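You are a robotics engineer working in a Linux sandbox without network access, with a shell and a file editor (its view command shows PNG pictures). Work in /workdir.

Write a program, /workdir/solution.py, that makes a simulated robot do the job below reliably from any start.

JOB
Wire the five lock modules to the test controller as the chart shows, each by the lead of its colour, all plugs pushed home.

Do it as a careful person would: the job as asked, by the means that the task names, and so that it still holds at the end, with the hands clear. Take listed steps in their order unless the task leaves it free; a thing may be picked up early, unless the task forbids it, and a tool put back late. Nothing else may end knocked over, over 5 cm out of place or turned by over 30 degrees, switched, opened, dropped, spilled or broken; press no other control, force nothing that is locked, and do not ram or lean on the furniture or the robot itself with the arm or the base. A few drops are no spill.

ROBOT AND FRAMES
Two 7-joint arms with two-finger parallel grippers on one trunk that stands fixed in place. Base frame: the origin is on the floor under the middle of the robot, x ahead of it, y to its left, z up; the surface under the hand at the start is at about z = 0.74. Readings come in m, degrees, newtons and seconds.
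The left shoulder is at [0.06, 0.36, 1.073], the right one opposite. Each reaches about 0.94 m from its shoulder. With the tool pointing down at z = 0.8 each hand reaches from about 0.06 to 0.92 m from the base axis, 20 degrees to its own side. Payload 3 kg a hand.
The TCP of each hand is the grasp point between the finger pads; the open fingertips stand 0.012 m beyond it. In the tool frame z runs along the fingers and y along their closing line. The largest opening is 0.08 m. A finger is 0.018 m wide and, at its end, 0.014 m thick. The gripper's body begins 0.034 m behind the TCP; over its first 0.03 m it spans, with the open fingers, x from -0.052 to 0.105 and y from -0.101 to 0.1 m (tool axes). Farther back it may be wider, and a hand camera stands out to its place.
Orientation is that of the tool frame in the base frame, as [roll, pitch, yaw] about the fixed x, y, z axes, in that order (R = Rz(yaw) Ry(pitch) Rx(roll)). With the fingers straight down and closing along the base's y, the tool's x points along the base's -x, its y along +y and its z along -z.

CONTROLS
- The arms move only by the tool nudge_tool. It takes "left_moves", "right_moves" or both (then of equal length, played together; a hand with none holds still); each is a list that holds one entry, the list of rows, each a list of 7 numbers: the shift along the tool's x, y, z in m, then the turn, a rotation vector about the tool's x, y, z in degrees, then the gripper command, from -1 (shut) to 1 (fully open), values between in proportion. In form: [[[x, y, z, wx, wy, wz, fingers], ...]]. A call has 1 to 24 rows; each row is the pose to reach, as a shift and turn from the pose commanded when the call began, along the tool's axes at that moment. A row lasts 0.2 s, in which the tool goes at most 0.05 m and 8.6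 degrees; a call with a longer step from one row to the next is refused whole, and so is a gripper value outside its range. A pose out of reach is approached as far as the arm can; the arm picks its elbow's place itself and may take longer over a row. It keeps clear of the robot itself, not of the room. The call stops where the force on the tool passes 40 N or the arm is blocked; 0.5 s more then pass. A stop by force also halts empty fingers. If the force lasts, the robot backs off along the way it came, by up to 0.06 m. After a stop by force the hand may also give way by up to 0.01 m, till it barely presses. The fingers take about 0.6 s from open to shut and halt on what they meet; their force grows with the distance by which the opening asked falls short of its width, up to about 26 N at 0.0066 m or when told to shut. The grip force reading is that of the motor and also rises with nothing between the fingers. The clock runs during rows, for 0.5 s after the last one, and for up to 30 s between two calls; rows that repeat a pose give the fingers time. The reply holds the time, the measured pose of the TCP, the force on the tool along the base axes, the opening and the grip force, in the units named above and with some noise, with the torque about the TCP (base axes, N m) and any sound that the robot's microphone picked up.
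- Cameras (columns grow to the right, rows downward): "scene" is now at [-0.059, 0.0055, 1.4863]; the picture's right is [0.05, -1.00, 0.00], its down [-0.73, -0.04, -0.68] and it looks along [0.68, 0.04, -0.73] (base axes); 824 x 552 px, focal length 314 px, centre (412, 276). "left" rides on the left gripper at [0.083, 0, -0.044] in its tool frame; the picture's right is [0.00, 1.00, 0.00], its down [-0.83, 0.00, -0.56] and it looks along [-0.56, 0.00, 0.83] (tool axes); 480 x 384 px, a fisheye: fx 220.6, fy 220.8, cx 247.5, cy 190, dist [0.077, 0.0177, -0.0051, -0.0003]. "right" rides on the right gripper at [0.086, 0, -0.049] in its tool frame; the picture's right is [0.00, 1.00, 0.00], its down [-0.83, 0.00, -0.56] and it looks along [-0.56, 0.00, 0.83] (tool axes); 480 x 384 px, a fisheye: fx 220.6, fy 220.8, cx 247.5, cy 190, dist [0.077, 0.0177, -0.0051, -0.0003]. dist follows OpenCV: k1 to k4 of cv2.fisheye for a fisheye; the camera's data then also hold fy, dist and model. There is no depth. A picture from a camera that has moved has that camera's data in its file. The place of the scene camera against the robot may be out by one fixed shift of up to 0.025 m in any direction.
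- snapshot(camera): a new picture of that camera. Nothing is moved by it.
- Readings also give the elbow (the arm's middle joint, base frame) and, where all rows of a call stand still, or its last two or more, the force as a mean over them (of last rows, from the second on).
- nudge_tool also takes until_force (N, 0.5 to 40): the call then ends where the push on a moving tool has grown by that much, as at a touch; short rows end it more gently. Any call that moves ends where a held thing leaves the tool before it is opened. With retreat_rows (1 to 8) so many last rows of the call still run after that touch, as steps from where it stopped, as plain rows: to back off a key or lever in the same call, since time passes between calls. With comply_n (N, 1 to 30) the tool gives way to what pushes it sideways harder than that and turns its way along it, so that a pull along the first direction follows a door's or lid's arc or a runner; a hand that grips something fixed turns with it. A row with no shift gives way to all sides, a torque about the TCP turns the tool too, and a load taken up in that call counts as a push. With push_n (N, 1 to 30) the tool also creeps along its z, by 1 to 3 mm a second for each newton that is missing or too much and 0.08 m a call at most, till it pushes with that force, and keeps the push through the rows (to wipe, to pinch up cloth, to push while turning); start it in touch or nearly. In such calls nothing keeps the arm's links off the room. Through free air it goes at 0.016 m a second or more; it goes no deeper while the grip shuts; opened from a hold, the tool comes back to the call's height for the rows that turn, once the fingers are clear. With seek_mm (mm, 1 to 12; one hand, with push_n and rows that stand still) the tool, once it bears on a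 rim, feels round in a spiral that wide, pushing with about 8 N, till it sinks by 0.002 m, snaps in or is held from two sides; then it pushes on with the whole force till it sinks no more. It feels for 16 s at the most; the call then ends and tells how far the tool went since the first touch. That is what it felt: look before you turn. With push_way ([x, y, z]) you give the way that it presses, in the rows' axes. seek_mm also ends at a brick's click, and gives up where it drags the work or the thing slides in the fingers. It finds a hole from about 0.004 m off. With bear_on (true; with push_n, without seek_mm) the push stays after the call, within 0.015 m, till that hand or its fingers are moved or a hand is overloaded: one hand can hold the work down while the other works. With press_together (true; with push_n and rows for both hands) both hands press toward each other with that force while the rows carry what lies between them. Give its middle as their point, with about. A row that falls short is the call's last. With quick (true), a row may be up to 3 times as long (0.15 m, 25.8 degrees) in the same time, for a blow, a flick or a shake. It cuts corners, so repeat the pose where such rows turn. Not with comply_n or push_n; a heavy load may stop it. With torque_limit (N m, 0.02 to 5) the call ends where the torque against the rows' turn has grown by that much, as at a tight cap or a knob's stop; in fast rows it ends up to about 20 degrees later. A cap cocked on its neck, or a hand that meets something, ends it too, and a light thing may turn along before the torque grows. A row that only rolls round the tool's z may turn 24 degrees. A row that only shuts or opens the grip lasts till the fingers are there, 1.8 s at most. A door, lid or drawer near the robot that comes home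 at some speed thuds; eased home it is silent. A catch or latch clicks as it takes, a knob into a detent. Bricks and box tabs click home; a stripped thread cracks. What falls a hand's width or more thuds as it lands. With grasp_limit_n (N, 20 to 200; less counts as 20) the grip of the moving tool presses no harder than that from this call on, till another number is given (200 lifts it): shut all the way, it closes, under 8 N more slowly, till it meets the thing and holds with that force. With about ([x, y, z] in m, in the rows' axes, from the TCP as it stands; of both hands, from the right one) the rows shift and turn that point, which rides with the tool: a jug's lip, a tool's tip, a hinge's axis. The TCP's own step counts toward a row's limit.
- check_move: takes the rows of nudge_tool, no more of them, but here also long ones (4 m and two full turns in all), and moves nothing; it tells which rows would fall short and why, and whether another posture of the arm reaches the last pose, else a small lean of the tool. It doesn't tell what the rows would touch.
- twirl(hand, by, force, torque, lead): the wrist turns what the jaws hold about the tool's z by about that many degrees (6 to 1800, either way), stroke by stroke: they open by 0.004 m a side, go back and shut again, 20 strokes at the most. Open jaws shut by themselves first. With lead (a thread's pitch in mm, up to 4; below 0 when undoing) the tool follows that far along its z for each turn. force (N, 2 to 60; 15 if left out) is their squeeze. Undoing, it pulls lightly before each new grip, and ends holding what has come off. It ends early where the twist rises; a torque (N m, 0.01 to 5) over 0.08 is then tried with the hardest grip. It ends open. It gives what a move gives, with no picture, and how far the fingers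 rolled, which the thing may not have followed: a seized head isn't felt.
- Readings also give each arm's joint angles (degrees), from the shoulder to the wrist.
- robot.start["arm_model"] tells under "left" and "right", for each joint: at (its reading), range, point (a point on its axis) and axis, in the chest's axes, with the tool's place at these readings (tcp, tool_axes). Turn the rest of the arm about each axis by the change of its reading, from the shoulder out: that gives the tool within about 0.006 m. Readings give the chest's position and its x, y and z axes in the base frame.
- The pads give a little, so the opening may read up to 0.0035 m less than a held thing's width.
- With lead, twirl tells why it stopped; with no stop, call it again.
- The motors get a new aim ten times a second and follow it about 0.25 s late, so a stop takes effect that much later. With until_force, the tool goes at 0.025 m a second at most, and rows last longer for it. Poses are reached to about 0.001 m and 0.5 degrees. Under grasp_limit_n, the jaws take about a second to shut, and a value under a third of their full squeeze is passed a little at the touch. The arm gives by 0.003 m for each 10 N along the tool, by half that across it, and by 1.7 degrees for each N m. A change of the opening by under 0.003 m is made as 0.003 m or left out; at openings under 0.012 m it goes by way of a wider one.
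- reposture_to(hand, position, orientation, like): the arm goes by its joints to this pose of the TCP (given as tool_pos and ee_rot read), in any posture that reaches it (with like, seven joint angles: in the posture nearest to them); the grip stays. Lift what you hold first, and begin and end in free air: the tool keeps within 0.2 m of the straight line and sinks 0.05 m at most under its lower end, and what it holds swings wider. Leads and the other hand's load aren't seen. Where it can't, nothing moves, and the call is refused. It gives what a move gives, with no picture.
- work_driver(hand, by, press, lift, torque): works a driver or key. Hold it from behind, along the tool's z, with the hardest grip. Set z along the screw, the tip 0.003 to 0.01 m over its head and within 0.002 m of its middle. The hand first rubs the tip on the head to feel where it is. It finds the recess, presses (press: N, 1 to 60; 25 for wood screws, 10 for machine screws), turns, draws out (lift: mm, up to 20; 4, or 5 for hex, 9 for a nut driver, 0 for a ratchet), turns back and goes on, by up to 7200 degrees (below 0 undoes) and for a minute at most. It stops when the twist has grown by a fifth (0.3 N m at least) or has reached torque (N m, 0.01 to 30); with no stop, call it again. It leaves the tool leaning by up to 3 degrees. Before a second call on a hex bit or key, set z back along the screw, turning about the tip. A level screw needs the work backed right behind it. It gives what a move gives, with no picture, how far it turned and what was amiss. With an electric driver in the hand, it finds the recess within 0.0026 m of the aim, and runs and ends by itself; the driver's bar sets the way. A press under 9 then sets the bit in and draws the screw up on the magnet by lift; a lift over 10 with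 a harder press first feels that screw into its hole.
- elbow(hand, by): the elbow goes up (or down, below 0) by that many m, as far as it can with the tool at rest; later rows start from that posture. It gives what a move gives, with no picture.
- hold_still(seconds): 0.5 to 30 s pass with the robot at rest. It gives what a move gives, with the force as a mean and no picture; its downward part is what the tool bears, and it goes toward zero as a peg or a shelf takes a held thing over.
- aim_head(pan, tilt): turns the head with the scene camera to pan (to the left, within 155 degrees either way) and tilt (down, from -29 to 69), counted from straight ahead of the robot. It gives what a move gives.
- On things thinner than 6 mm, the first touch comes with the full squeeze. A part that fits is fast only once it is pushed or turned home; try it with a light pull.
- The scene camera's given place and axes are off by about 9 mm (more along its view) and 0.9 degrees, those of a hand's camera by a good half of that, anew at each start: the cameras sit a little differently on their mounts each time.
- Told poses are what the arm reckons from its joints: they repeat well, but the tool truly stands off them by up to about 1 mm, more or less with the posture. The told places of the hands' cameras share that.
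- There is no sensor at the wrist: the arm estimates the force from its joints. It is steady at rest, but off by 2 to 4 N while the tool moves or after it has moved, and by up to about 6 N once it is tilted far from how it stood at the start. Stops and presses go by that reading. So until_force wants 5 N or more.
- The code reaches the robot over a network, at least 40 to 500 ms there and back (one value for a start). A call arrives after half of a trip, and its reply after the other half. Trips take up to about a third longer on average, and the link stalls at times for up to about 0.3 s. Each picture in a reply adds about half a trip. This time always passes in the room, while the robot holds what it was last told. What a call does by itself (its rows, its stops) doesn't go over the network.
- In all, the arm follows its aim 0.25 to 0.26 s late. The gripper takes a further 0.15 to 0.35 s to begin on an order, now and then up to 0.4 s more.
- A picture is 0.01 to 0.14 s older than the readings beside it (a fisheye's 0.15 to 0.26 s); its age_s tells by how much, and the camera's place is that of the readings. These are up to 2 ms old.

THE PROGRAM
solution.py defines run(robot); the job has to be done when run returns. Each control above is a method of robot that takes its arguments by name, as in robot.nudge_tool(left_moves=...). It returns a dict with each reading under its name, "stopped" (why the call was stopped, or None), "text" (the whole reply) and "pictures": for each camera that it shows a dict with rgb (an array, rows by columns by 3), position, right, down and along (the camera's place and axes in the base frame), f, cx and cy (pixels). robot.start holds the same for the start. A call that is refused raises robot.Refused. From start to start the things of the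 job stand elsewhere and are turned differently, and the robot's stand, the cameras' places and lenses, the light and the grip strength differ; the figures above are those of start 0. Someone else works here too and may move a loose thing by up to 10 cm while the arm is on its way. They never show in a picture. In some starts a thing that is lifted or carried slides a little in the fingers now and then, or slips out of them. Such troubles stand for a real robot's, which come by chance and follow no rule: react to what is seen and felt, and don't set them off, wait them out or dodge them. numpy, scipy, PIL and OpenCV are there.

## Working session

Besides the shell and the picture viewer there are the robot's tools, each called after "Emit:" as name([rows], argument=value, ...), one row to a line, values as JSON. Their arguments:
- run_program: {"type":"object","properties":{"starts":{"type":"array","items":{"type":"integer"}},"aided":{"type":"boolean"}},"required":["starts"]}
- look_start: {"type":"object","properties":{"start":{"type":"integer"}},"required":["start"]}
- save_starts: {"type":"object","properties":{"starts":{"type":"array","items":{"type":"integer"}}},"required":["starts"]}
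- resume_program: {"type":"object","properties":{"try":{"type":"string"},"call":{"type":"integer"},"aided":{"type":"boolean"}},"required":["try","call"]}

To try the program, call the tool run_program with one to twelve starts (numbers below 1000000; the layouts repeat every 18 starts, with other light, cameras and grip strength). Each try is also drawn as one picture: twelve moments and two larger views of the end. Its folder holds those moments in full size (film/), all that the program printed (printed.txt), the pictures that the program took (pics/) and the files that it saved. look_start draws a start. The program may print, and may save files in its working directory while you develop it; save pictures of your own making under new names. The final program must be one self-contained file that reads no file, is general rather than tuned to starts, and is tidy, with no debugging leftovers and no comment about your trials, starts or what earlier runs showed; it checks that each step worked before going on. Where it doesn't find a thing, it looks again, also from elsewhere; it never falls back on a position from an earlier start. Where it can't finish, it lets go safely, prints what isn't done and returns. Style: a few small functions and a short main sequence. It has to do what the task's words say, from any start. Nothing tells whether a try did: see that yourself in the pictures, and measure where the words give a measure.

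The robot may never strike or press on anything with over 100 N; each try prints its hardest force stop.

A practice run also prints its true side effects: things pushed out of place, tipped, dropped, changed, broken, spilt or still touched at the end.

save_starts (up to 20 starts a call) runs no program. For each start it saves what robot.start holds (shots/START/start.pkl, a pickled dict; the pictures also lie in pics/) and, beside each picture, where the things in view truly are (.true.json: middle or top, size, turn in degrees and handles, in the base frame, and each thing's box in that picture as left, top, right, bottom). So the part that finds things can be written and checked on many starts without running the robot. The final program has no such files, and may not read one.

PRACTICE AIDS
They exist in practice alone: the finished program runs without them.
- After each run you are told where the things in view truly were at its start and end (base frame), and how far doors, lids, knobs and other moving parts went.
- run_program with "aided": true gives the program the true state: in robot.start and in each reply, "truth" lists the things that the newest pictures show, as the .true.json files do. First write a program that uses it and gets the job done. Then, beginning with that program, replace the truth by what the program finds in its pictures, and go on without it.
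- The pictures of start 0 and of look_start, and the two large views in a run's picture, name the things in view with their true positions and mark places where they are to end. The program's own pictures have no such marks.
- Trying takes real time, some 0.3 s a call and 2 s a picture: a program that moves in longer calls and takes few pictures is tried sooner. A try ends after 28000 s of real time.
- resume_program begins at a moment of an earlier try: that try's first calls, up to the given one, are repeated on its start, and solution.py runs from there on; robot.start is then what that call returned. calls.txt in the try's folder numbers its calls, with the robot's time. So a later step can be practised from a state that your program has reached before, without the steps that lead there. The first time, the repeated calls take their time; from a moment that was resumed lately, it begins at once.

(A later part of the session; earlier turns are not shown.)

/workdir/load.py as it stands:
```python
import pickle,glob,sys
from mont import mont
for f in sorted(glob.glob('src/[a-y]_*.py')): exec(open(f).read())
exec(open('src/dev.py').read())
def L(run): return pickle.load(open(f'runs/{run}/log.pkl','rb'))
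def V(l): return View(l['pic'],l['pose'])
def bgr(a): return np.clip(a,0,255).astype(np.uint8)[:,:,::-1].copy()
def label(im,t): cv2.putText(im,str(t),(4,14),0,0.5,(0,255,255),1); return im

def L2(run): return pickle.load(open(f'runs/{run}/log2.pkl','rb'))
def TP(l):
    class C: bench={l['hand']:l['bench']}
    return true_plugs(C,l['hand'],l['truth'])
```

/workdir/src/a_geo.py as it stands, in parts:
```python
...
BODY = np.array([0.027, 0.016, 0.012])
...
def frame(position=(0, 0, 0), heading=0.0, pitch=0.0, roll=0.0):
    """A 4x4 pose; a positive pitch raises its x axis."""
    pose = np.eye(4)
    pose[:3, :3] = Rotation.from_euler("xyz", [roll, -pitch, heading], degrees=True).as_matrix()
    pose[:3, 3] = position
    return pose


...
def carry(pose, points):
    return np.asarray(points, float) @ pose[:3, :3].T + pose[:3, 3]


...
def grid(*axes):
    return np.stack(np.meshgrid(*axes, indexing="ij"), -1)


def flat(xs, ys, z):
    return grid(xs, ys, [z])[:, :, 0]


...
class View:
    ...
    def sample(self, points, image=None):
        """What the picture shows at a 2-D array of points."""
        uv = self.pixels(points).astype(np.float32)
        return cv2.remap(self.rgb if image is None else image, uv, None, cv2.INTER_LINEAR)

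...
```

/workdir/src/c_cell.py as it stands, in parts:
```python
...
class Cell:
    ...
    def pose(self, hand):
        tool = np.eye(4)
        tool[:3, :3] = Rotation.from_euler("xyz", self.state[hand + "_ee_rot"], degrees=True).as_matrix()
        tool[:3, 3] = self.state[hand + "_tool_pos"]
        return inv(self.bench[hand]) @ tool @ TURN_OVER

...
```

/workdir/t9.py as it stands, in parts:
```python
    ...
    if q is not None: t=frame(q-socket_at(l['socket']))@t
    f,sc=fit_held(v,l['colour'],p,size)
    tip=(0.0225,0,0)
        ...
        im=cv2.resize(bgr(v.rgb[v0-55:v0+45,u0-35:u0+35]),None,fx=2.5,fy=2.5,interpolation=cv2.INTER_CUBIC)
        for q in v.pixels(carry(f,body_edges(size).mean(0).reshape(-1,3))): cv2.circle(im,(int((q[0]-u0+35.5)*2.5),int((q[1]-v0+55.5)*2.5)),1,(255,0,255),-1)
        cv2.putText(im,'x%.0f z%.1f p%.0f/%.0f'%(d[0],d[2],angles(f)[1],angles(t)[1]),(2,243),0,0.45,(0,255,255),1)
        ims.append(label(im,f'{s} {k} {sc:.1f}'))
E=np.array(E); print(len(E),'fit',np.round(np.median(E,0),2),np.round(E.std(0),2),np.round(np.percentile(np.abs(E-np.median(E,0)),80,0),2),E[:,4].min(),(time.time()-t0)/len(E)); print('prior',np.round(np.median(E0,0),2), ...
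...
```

View /workdir/v/a.png

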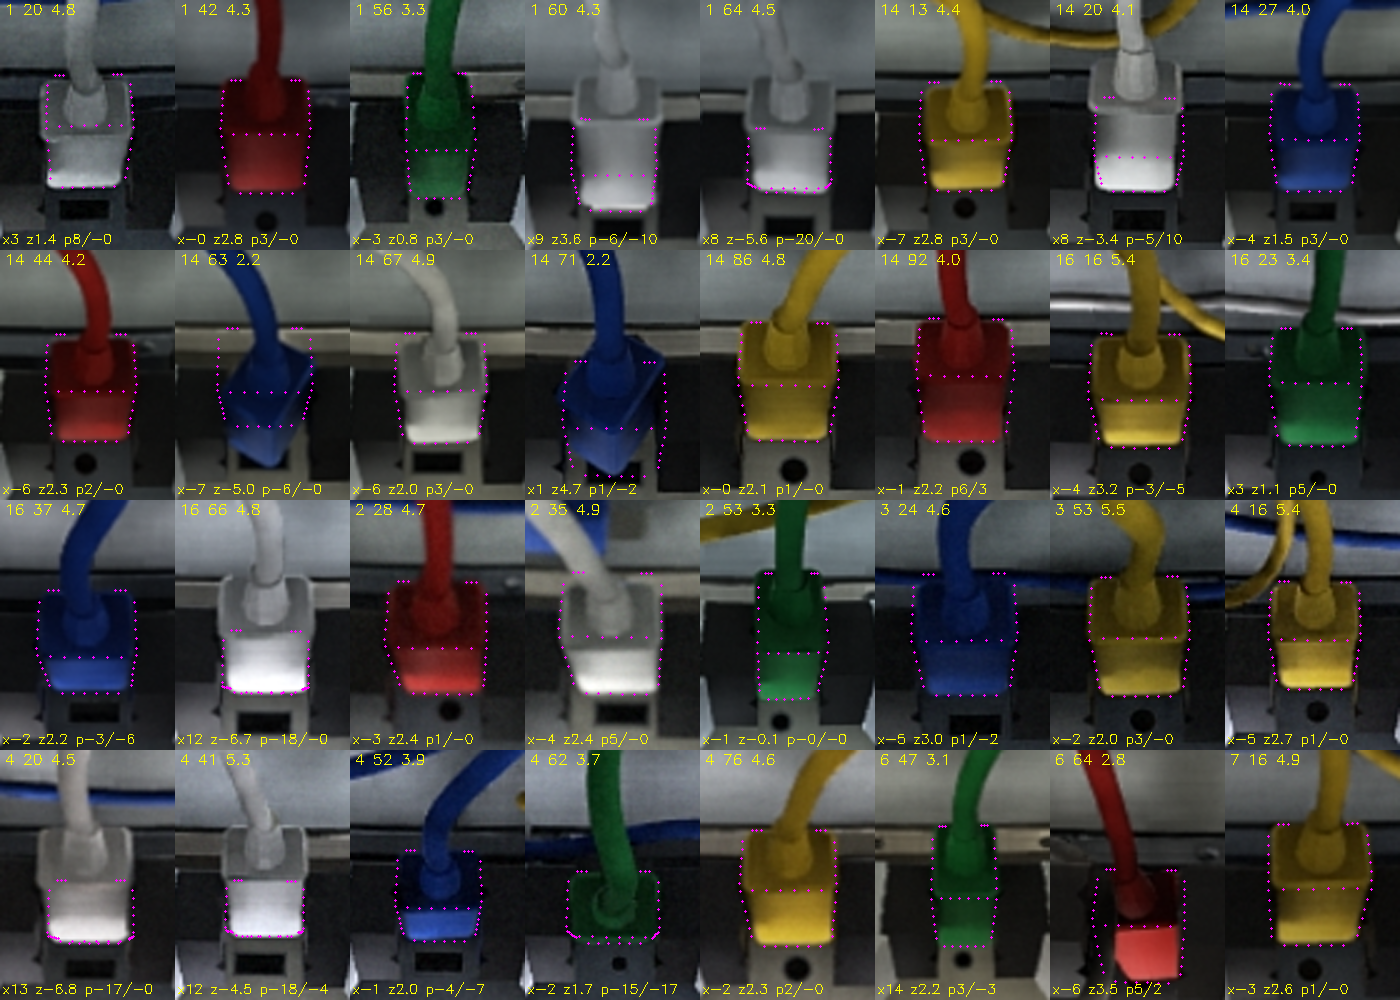

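```bash
cd /workdir; cat > src/e_zfit.py <<'E'


def fit_held(view, colour, pose, height):
    """The held plug's pose, raised and pitched from the given one so that it fits the three edges
    that lie across the picture: the front and the rear of its top, and the foot of its rear face."""
    r, g, b = np.moveaxis(cv2.GaussianBlur(view.rgb, (0, 0), 0.6), 2, 0)
    tint = {"red": r - g, "green": g - r, "blue": b - r, "yellow": r - b, "white": b}[colour]
    a, c, across = BODY[0] / 2 - 0.0004, height / 2 - IN, np.array([-0.7, -0.6, -0.5, 0.5, 0.6, 0.7]) * (0.028 - height) / 2
    edges = np.array([flat([x], across, z)[0] for x, z in ((a, c), (-a, c), (-a, -c))])
    lifts, pitches, scores = np.arange(-0.008, 0.008, 0.0002), np.arange(-20, 21, 1.0), []
    for pitch in pitches:
        points = carry(pose @ frame(pitch=pitch), edges).reshape(-1, 1, 3) + np.outer(lifts, pose[:3, 2])
        below, above = (view.sample(points + (0, 0, dz), tint).reshape(3, -1, len(lifts)).mean(1) for dz in (-0.0005, 0.0005))
        front, rear, foot = (below - above) / (np.abs(below) + np.abs(above) + 40)
        scores.append(front + W_C * np.abs(rear) + W_F * (np.abs(foot) if colour == "white" else -foot)
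                      - W_P * (np.abs(lifts) / 0.003 + abs(pitch) / 8))
    i, j = np.unravel_index(np.argmax(scores), np.shape(scores))
    return pose @ frame((0, 0, lifts[j]), 0, pitches[i]), scores[i][j]
IN, W_C, W_F, W_P = 0.0003, 0.5, 0.7, 0.02
E
python3 - <<'E'
s=open('/workdir/t9.py').read()
s=s.replace("fit_held(v,l['colour'],p,size)","fit_held(v,l['colour'],p,size[2])").replace("body_edges(size).mean(0).reshape(-1,3)","grid([-1,1],[-.7,0,.7],[-1,1]).reshape(-1,3)[[0,1,2,3,4,5,7,9,11]]*size/2").replace("{sc:.1f}","{sc:.2f}")
open('/workdir/t9.py','w').write(s)
E
python3 t9.py W_P=0.05; python3 t9.py W_C=1;  python3 t9.py W_C=0; python3 t9.py IN=0; python3 t9.py
```

```text
83 fit [ 0.31 -0.04  1.82  4.1   0.51] [1.28 0.89 1.59 6.73 0.13] [1.37 1.01 1.21 2.58 0.16] 0.14715375145276421 0.026405722261911416
prior [ 0.36 -0.04  0.22  0.  ] [1.26 0.89 1.61 3.23] [1.41 1.01 1.89 2.6 ] 57
83 fit [ -0.66  -0.03  -1.82 -16.9    0.73] [1.32 0.89 1.98 8.49 0.17] [1.32 1.   1.25 3.86 0.21] 0.3418443995316825 0.02650092308779797
prior [ 0.36 -0.04  0.22  0.  ] [1.26 0.89 1.61 3.23] [1.41 1.01 1.89 2.6 ] 90
83 fit [ 0.26 -0.04  1.91  4.2   0.5 ] [1.25 0.89 0.84 2.47 0.13] [1.38 1.   0.99 2.22 0.17] 0.19365491354465497 0.0260164708976286
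prior [ 0.36 -0.04  0.22  0.  ] [1.26 0.89 1.61 3.23] [1.41 1.01 1.89 2.6 ] 61
83 fit [-0.05 -0.04  1.03  2.2   0.55] [ 1.3   0.89  2.14 10.27  0.12] [ 1.37  1.    3.02 19.16  0.18] 0.2497092148462933 0.025680323681199407
prior [ 0.36 -0.04  0.22  0.  ] [1.26 0.89 1.61 3.23] [1.41 1.01 1.89 2.6 ] 54
83 fit [-0.13 -0.04  1.33  3.2   0.54] [ 1.32  0.89  2.07 10.96  0.13] [ 1.33  1.01  3.14 20.26  0.17] 0.2591227085590364 0.025965121855218726
prior [ 0.36 -0.04  0.22  0.  ] [1.26 0.89 1.61 3.23] [1.41 1.01 1.89 2.6 ] 77
```

View /workdir/v/a.png

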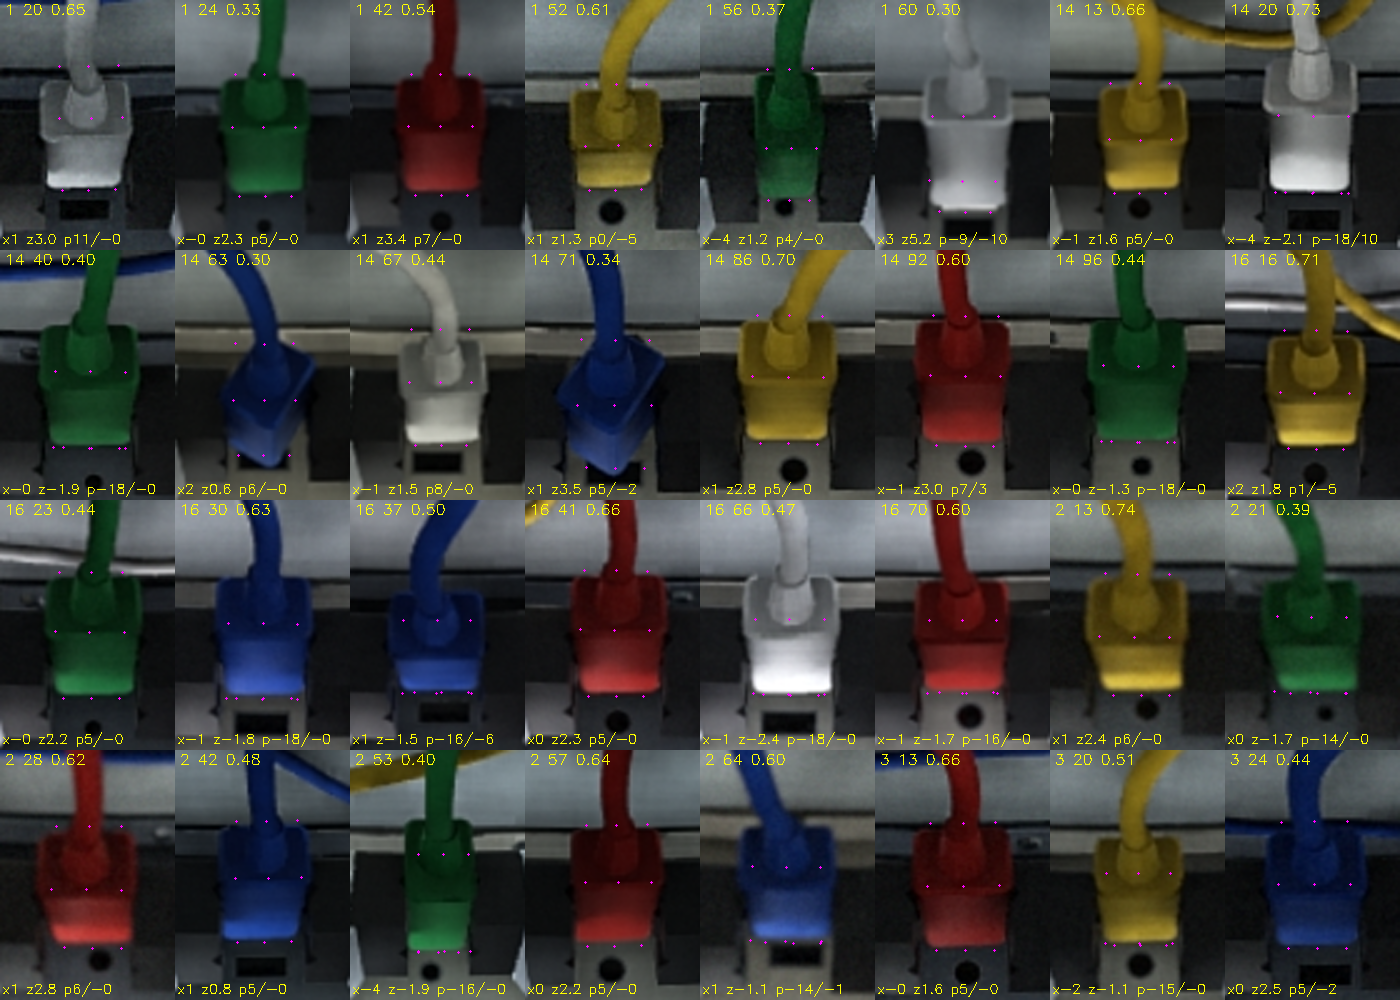

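```bash
cd /workdir && cat build.sh && wc -l src/* && cat src/a_geo.py src/c_cell.py
```

```text
cd /workdir && cat src/[a-y]_*.py src/dev.py src/z_run.py > solution.py && python3 -m pyflakes solution.py 2>/dev/null; python3 -c "import ast;ast.parse(open('solution.py').read())"
  139 src/a_geo.py
   70 src/b_rig.py
  124 src/c_cell.py
  105 src/d_cal.py
   79 src/dev.py
   86 src/e_see.py
   19 src/e_zfit.py
  180 src/f_plan.py
  170 src/g_do.py
   16 src/z_run.py
  988 total
"""Wires the five lock modules to the test controller.

Work is planned in the bench frame: its origin lies on the table under the controller's middle
socket, x runs into the sockets, y to the left, z up. Lengths are in m, angles in degrees.
"""
import functools
import itertools
import time
from collections import Counter, namedtuple

import cv2
import numpy as np
from scipy import ndimage
from scipy.optimize import least_squares
from scipy.spatial.transform import Rotation

HANDS = {"left": 1, "right": -1}
TABLE_Z = 0.74

# The rig. Cases: (y of the middle, half width, height). Sockets: (y, kind).
CASES = {"FINGER": (0.248, 0.041, 0.065), "KEYPAD": (0.158, 0.042, 0.065),
         "controller": (0.0, 0.110, 0.069), "MOTOR": (-0.1577, 0.041, 0.065),
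         "DOOR": (-0.2407, 0.034, 0.065), "POWER": (-0.3236, 0.041, 0.065)}
SOCKETS = {"FINGER": (0.248, "flat"), "KEYPAD": (0.158, "flat"), "J1": (0.084, "barrel"),
           "J2": (0.042, "flat"), "J3": (0.0, "barrel"), "J4": (-0.042, "flat"),
           "J5": (-0.084, "jack"), "MOTOR": (-0.1577, "barrel"), "DOOR": (-0.2407, "jack"),
           "POWER": (-0.3236, "barrel")}
SOCKET_Z = 0.036
OPENING = {"flat": (0.0135, 0.0055), "barrel": (0.0065, 0.0065), "jack": (0.0047, 0.0047)}
PIN = {"flat": 0.008, "barrel": 0.009, "jack": 0.013}
BODY = np.array([0.027, 0.016, 0.012])

# The chart: each lead's two sockets, the left one first.
WIRING = {"white": ("FINGER", "J2"), "red": ("J1", "MOTOR"), "blue": ("KEYPAD", "J4"),
          "green": ("J5", "DOOR"), "yellow": ("J3", "POWER")}
COLOUR = {name: colour for colour, names in WIRING.items() for name in names}


# ---------------------------------------------------------------- geometry

def frame(position=(0, 0, 0), heading=0.0, pitch=0.0, roll=0.0):
    """A 4x4 pose; a positive pitch raises its x axis."""
    pose = np.eye(4)
    pose[:3, :3] = Rotation.from_euler("xyz", [roll, -pitch, heading], degrees=True).as_matrix()
    pose[:3, 3] = position
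    return pose


def angles(pose):
    """Heading, pitch and roll, as frame() takes them."""
    roll, pitch, heading = Rotation.from_matrix(pose[:3, :3]).as_euler("xyz", degrees=True)
    return np.array([heading, -pitch, roll])


def carry(pose, points):
    return np.asarray(points, float) @ pose[:3, :3].T + pose[:3, 3]


def wrap(angle):
    return (angle + 180.0) % 360.0 - 180.0


def grid(*axes):
    return np.stack(np.meshgrid(*axes, indexing="ij"), -1)


def flat(xs, ys, z):
    return grid(xs, ys, [z])[:, :, 0]


def raised(pose, height):
    return frame((0, 0, height)) @ pose


def at_height(pose, z):
    return raised(pose, z - pose[2, 3])


def apart(a, b):
    return np.linalg.norm(a[:2, 3] - b[:2, 3])


def socket_at(name):
    return np.array([0.0, SOCKETS[name][0], SOCKET_Z])


inv = np.linalg.inv


class View:
    """A picture together with the pose of its camera."""

    def __init__(self, picture, pose):
        self.picture, self.pose = picture, pose
        self.rgb = picture["rgb"].astype(np.float32)
        self.centre = np.array([picture["cx"], picture["cy"]])
        self.focal = np.array([picture["f"], picture.get("fy", picture["f"])])

    def pixels(self, points, pose=None):
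        p = carry(inv(self.pose if pose is None else pose), points)
        if "dist" not in self.picture:
            return self.centre + self.focal * p[..., :2] / p[..., 2:]
        r = np.hypot(p[..., :1], p[..., 1:2]) + 1e-12
        t = np.arctan2(r, p[..., 2:])
        bent = t * np.polyval([*self.picture["dist"][::-1], 1.0], t * t)
        return self.centre + self.focal * p[..., :2] / r * bent

    def sample(self, points, image=None):
        """What the picture shows at a 2-D array of points."""
        uv = self.pixels(points).astype(np.float32)
        return cv2.remap(self.rgb if image is None else image, uv, None, cv2.INTER_LINEAR)

    def colours(self):
        """How strongly each pixel shows each lead's colour; a plug's top reaches about 1."""
        table = self.sample(flat(np.arange(-0.25, -0.03, 0.005), self.pose[1, 3] + np.arange(-0.15, 0.15, 0.005), 0))
        table = np.median(table[table.max(2) > 20], 0)
        rgb, headroom = self.rgb / table, np.clip(0.6 * (250 / table.mean() - 1), 0.15, 0.35)
        grey = rgb.mean(2)
        plain = np.where((np.ptp(rgb, axis=2) < 0.25 * grey) & (grey > 0.6), grey, 1.0)
        r, g, b = np.moveaxis(rgb, 2, 0) * 128 / cv2.medianBlur(np.minimum(plain * 128, 255).astype(np.uint8), 81)
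        maps = {"red": (r - np.maximum(g, b)) / 0.8, "green": (g - np.maximum(r, b)) / 0.4,
                "blue": (b - np.maximum(r, g)) / 0.5, "yellow": (np.minimum(r, g) - b) / 0.7}
        maps = {colour: np.clip(m, 0, 1.3) for colour, m in maps.items()}
        white = np.clip((np.minimum(r, np.minimum(g, b)) - 1) / headroom, -0.15, 1)
        return {**maps, "white": np.where(sum(maps.values()) > 0.25, np.float32(-0.15), white)}


def told_pose(picture):
    pose = np.eye(4)
    axes = np.column_stack([picture[k] for k in ("right", "down", "along")])
    pose[:3, :3] = Rotation.from_matrix(axes).as_matrix()
    pose[:3, 3] = picture["position"]
    return pose


class GiveUp(Exception):
    """The job can't be finished."""


# ---------------------------------------------------------------- the robot

TURN_OVER = np.diag([-1.0, 1.0, -1.0, 1.0])


class Cell:
    """The robot in the bench frame. A hand's pose has its origin at the TCP, x pointing away
    from the camera, y along the closing line and z from the fingers up to the wrist."""

    def __init__(self, robot):
        self.robot, self.state = robot, robot.start
        self.bench = {hand: frame((0, 0, TABLE_Z)) for hand in HANDS}
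        self.lens_fix = {hand: np.eye(4) for hand in HANDS}
        self.fingers = {hand: 0.08 for hand in HANDS}
        self.sounds = ""

    def call(self, control, **arguments):
        reply = getattr(self.robot, control)(**arguments)
        self.sounds += str(reply.get("heard", ""))
        self.state = {**self.state, **reply}
        return not reply.get("stopped")

    def heard(self, sound):
        """Whether that sound came up since it was last asked about."""
        before, self.sounds = self.sounds, self.sounds.replace(sound, "")
        return sound in before

    def pose(self, hand):
        tool = np.eye(4)
        tool[:3, :3] = Rotation.from_euler("xyz", self.state[hand + "_ee_rot"], degrees=True).as_matrix()
        tool[:3, 3] = self.state[hand + "_tool_pos"]
        return inv(self.bench[hand]) @ tool @ TURN_OVER

    def is_at(self, hand, pose):
        miss = inv(pose) @ self.pose(hand)
        return np.linalg.norm(miss[:3, 3]) < 0.005 and np.linalg.norm(angles(miss)) < 4

    def width(self, hand):
        return self.state[hand + "_grip_width"]

    def rows(self, steps):
        """The arguments of a call; steps holds each moving hand's poses relative to its present one."""
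        def row(hand, step):
            step = TURN_OVER @ step @ TURN_OVER
            turn = Rotation.from_matrix(step[:3, :3]).as_rotvec(degrees=True)
            return [*step[:3, 3].tolist(), *turn.tolist(), self.fingers[hand] / 0.04 - 1]

        return {hand + "_moves": [[row(hand, step) for step in poses]] for hand, poses in steps.items()}

    def can_follow(self, hand, path):
        here = self.pose(hand)
        rows = rows_along([here, *path], 0.3, 40)
        reply = self.robot.check_move(**self.rows({hand: [inv(here) @ pose for pose in rows]}))
        dbg_can(reply)
        return "would fall short" not in reply["text"]

    def move(self, paths, step=0.045, **options):
        """Takes each hand through its list of poses; whether they all arrived."""
        begin = {hand: self.pose(hand) for hand in paths}
        rows = {hand: rows_along([begin[hand], *path], step, 8) for hand, path in paths.items()}
        count = max(len(r) for r in rows.values())
        rows = {hand: [r[k * len(r) // count] for k in range(count)] for hand, r in rows.items()}
        for k in range(0, count, 24):
            steps = {hand: [inv(begin[hand]) @ pose for pose in r[k:k + 24]] for hand, r in rows.items()}
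            begin = {hand: r[k:k + 24][-1] for hand, r in rows.items()}
            if not (self.call("nudge_tool", **self.rows(steps), **options) and all(map(self.is_at, begin, begin.values()))):
                dbg_short(self, begin)
                return False
        return True

    def push(self, hand, force, seconds, **options):
        """Presses toward the rig."""
        way = (self.pose(hand) @ TURN_OVER)[0, :3].tolist()
        self.call("nudge_tool", **self.rows({hand: [np.eye(4)] * round(seconds / 0.2)}), push_n=force, push_way=way, **options)

    def grip(self, hand, opening):
        self.fingers[hand] = opening
        self.call("nudge_tool", **self.rows({hand: [np.eye(4)]}))
        return self.width(hand)

    def unwind(self, hand):
        """Brings the arm back to the posture that it began in, high over its side of the table."""
        rest = frame((-0.2, 0.36 * HANDS[hand], 0.3), 0, -15)
        self.move({hand: [at_height(self.pose(hand), 0.3)]})
        tool = self.bench[hand] @ rest @ TURN_OVER
        dbg("unwind", hand)
        try:
            self.call("reposture_to", hand=hand, position=tool[:3, 3].tolist(), like=self.robot.start[hand + "_joint angles"],
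                      orientation=Rotation.from_matrix(tool[:3, :3]).as_euler("xyz", degrees=True).tolist())
        except self.robot.Refused:
            dbg("unwind refused", hand)
            self.move({hand: [rest]})

    def travel(self, poses):
        """Takes the empty hands to poses in free air, if need be from a fresh posture."""
        for hand in poses:
            if abs(self.state[hand + "_joint angles"][4]) > 110:
                self.unwind(hand)
        if self.move({hand: [pose] for hand, pose in poses.items()}):
            return True
        for hand in HANDS:
            self.unwind(hand)
        return self.move({hand: [pose] for hand, pose in poses.items()})

    def look(self, hand):
        """A picture from a hand's camera, once the picture has caught up with the arm."""
        time.sleep(0.25)
        self.call("snapshot", camera=hand)
        picture = self.state["pictures"][hand]
        return View(picture, self.camera(hand, picture))

    def camera(self, hand, picture):
        return inv(self.bench[hand]) @ told_pose(picture) @ self.lens_fix[hand]


def rows_along(poses, step, turn_step):
    """Poses in straight lines through the given ones; the heading never passes through 180."""
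    rows = []
    for a, b in zip(poses, poses[1:]):
        shift, turn = b[:3, 3] - a[:3, 3], angles(b) - angles(a)
        count = int(max(np.linalg.norm(shift) / step, np.linalg.norm(turn) / turn_step)) + 1
        rows += [frame(a[:3, 3] + shift * k, *(angles(a) + turn * k)) for k in np.arange(1, count + 1) / count]
    return rows
```

```bash
cd /workdir && cat src/e_see.py src/e_zfit.py
```

```text
# ---------------------------------------------------------------- seeing the plugs

Plug = namedtuple("Plug", "colour pose view score socket", defaults=[None])


@functools.cache
def top_kernel(res, heading, width):
    """A filter that answers to a plug's top face: strong inside, and weaker just outside."""
    span = np.arange(-round(0.021 / res), round(0.021 / res) + 1) * res
    local = np.abs(carry(frame(heading=-heading), flat(span, span, 0))[..., :2]) - (BODY[0] / 2, width / 2)

    def within(x, y):
        return np.clip(((x, y) - local) / res + 0.5, 0, 1).prod(2)

    body, w = within(0, 0), 0.003
    parts = [(0.5, body), (0.5, body - within(-w, 0)), (0.5, body - within(0, -w)),
             (-0.5, within(w, 0) - body), (-0.5, within(0, w) - body)]
    return sum(weight * part / part.sum() for weight, part in parts).astype(np.float32)


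def cable_behind(view, colour, pose):
    """How plainly a cable of that colour leaves the plug's rear."""
    strip = carry(pose, flat(-np.arange(0.016, 0.046, 0.001), np.arange(-0.015, 0.0151, 0.001), -0.001))
    seen = view.sample(strip, view.colours[colour])
    return (seen[:, 5:-5] - np.maximum(seen[:, :-10], seen[:, 10:])).max(1).mean()


def distinct(plugs):
    """The plainest plugs first, without repeated sightings."""
    plugs = sorted(plugs, key=lambda plug: -plug.score)
    return [a for k, a in enumerate(plugs) if all(apart(a.pose, b.pose) > 0.016 for b in plugs[:k])]


def find_plugs(view, colour, xs, ys, res):
    """The plugs of a colour that lie on the table, flat or on their side, within those bounds."""
    found = []
    for width, height in (BODY[1:], BODY[:0:-1]):
        points = flat(np.arange(*xs, res), np.arange(*ys, res), height - 0.0005)
        on_table = (points[..., 0] < -0.006) | (points[..., 1] > 0.295) | (points[..., 1] < -0.371)
        seen = view.sample(points, view.colours[colour]) * on_table
        scores = np.array([cv2.filter2D(seen, -1, top_kernel(res, heading, width), borderType=cv2.BORDER_CONSTANT)
                           for heading in range(0, 180, 10)])
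        best = scores.max(0)
        while best.max() > (0.65 if colour == "white" else 0.55):
            i, j = np.unravel_index(best.argmax(), best.shape)
            k = scores[:, i, j].argmax()
            before, peak, after = scores[[k - 1, k, (k + 1) % 18], i, j]
            heading = 10 * k + 5 * (before - after) / (before - 2 * peak + after - 1e-9)
            pose = max((frame((*points[i, j, :2], height / 2), heading + turn) for turn in (0, 180)),
                       key=lambda pose: cable_behind(view, colour, pose))
            found.append(Plug(colour, pose, view, peak))
            best[np.linalg.norm(points - points[i, j], axis=2) < 0.02] = 0
    return distinct(found)


def shows_plug_in(view, name):
    """How plainly a plug of the right colour sticks in that socket."""
    top = socket_at(name) + flat(np.arange(-0.022, -0.005, 0.002), np.arange(-0.005, 0.0051, 0.002), BODY[2] / 2)
    return np.median(view.sample(top, view.colours[COLOUR[name]]))


def survey(cell, attempt):
    """The sockets that have a plug in them, and the loose plugs, each with its socket."""
    x, y, z = ((-0.10, 0.20, 0.21), (-0.13, 0.30, 0.18), (-0.10, 0.16, 0.17))[attempt % 3]
    cell.fingers = dict.fromkeys(HANDS, SIDE_OPENING)
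    cell.travel({hand: frame((x, side * y - 0.02, z), 0, -15) for hand, side in HANDS.items()})
    views, plugs = [cell.look(hand) for hand in HANDS], []
    filled = {name for name in SOCKETS if max(shows_plug_in(view, name) for view in views) > 0.25}
    for colour, sockets in WIRING.items():
        sockets = [name for name in sockets if name not in filled]
        seen = distinct(plug for view, ys in zip(views, ((-0.06, 0.55), (-0.57, 0.02))) if sockets
                        for plug in find_plugs(view, colour, (-0.31, 0.04), ys, 0.0015))
        seen = sorted(seen[:len(sockets)], key=lambda plug: -plug.pose[1, 3])
        if len(seen) == 1 and seen[0].pose[1, 3] < -0.04:
            sockets = sockets[-1:]
        plugs += [plug._replace(socket=name) for plug, name in zip(seen, sockets)]
    dbg_survey(cell, plugs, filled, views)
    return filled, plugs


def clutter(plug, points):
    """Whether another lead shows at each of these points."""
    others = [m > 0.35 for colour, m in plug.view.colours.items() if colour != plug.colour]
    return plug.view.sample(points, np.any(others, 0).astype(np.float32))


def fit_held(view, colour, pose, height):
    """The held plug's pose, raised and pitched from the given one so that it fits the three edges
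    that lie across the picture: the front and the rear of its top, and the foot of its rear face."""
    r, g, b = np.moveaxis(cv2.GaussianBlur(view.rgb, (0, 0), 0.6), 2, 0)
    tint = {"red": r - g, "green": g - r, "blue": b - r, "yellow": r - b, "white": b}[colour]
    a, c, across = BODY[0] / 2 - 0.0004, height / 2 - IN, np.array([-0.7, -0.6, -0.5, 0.5, 0.6, 0.7]) * (0.028 - height) / 2
    edges = np.array([flat([x], across, z)[0] for x, z in ((a, c), (-a, c), (-a, -c))])
    lifts, pitches, scores = np.arange(-0.008, 0.008, 0.0002), np.arange(-20, 21, 1.0), []
    for pitch in pitches:
        points = carry(pose @ frame(pitch=pitch), edges).reshape(-1, 1, 3) + np.outer(lifts, pose[:3, 2])
        below, above = (view.sample(points + (0, 0, dz), tint).reshape(3, -1, len(lifts)).mean(1) for dz in (-0.0005, 0.0005))
        front, rear, foot = (below - above) / (np.abs(below) + np.abs(above) + 40)
        scores.append(front + W_C * np.abs(rear) + W_F * (np.abs(foot) if colour == "white" else -foot)
                      - W_P * (np.abs(lifts) / 0.003 + abs(pitch) / 8))
    i, j = np.unravel_index(np.argmax(scores), np.shape(scores))
    return pose @ frame((0, 0, lifts[j]), 0, pitches[i]), scores[i][j]
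IN, W_C, W_F, W_P = 0.0003, 0.5, 0.7, 0.02
```

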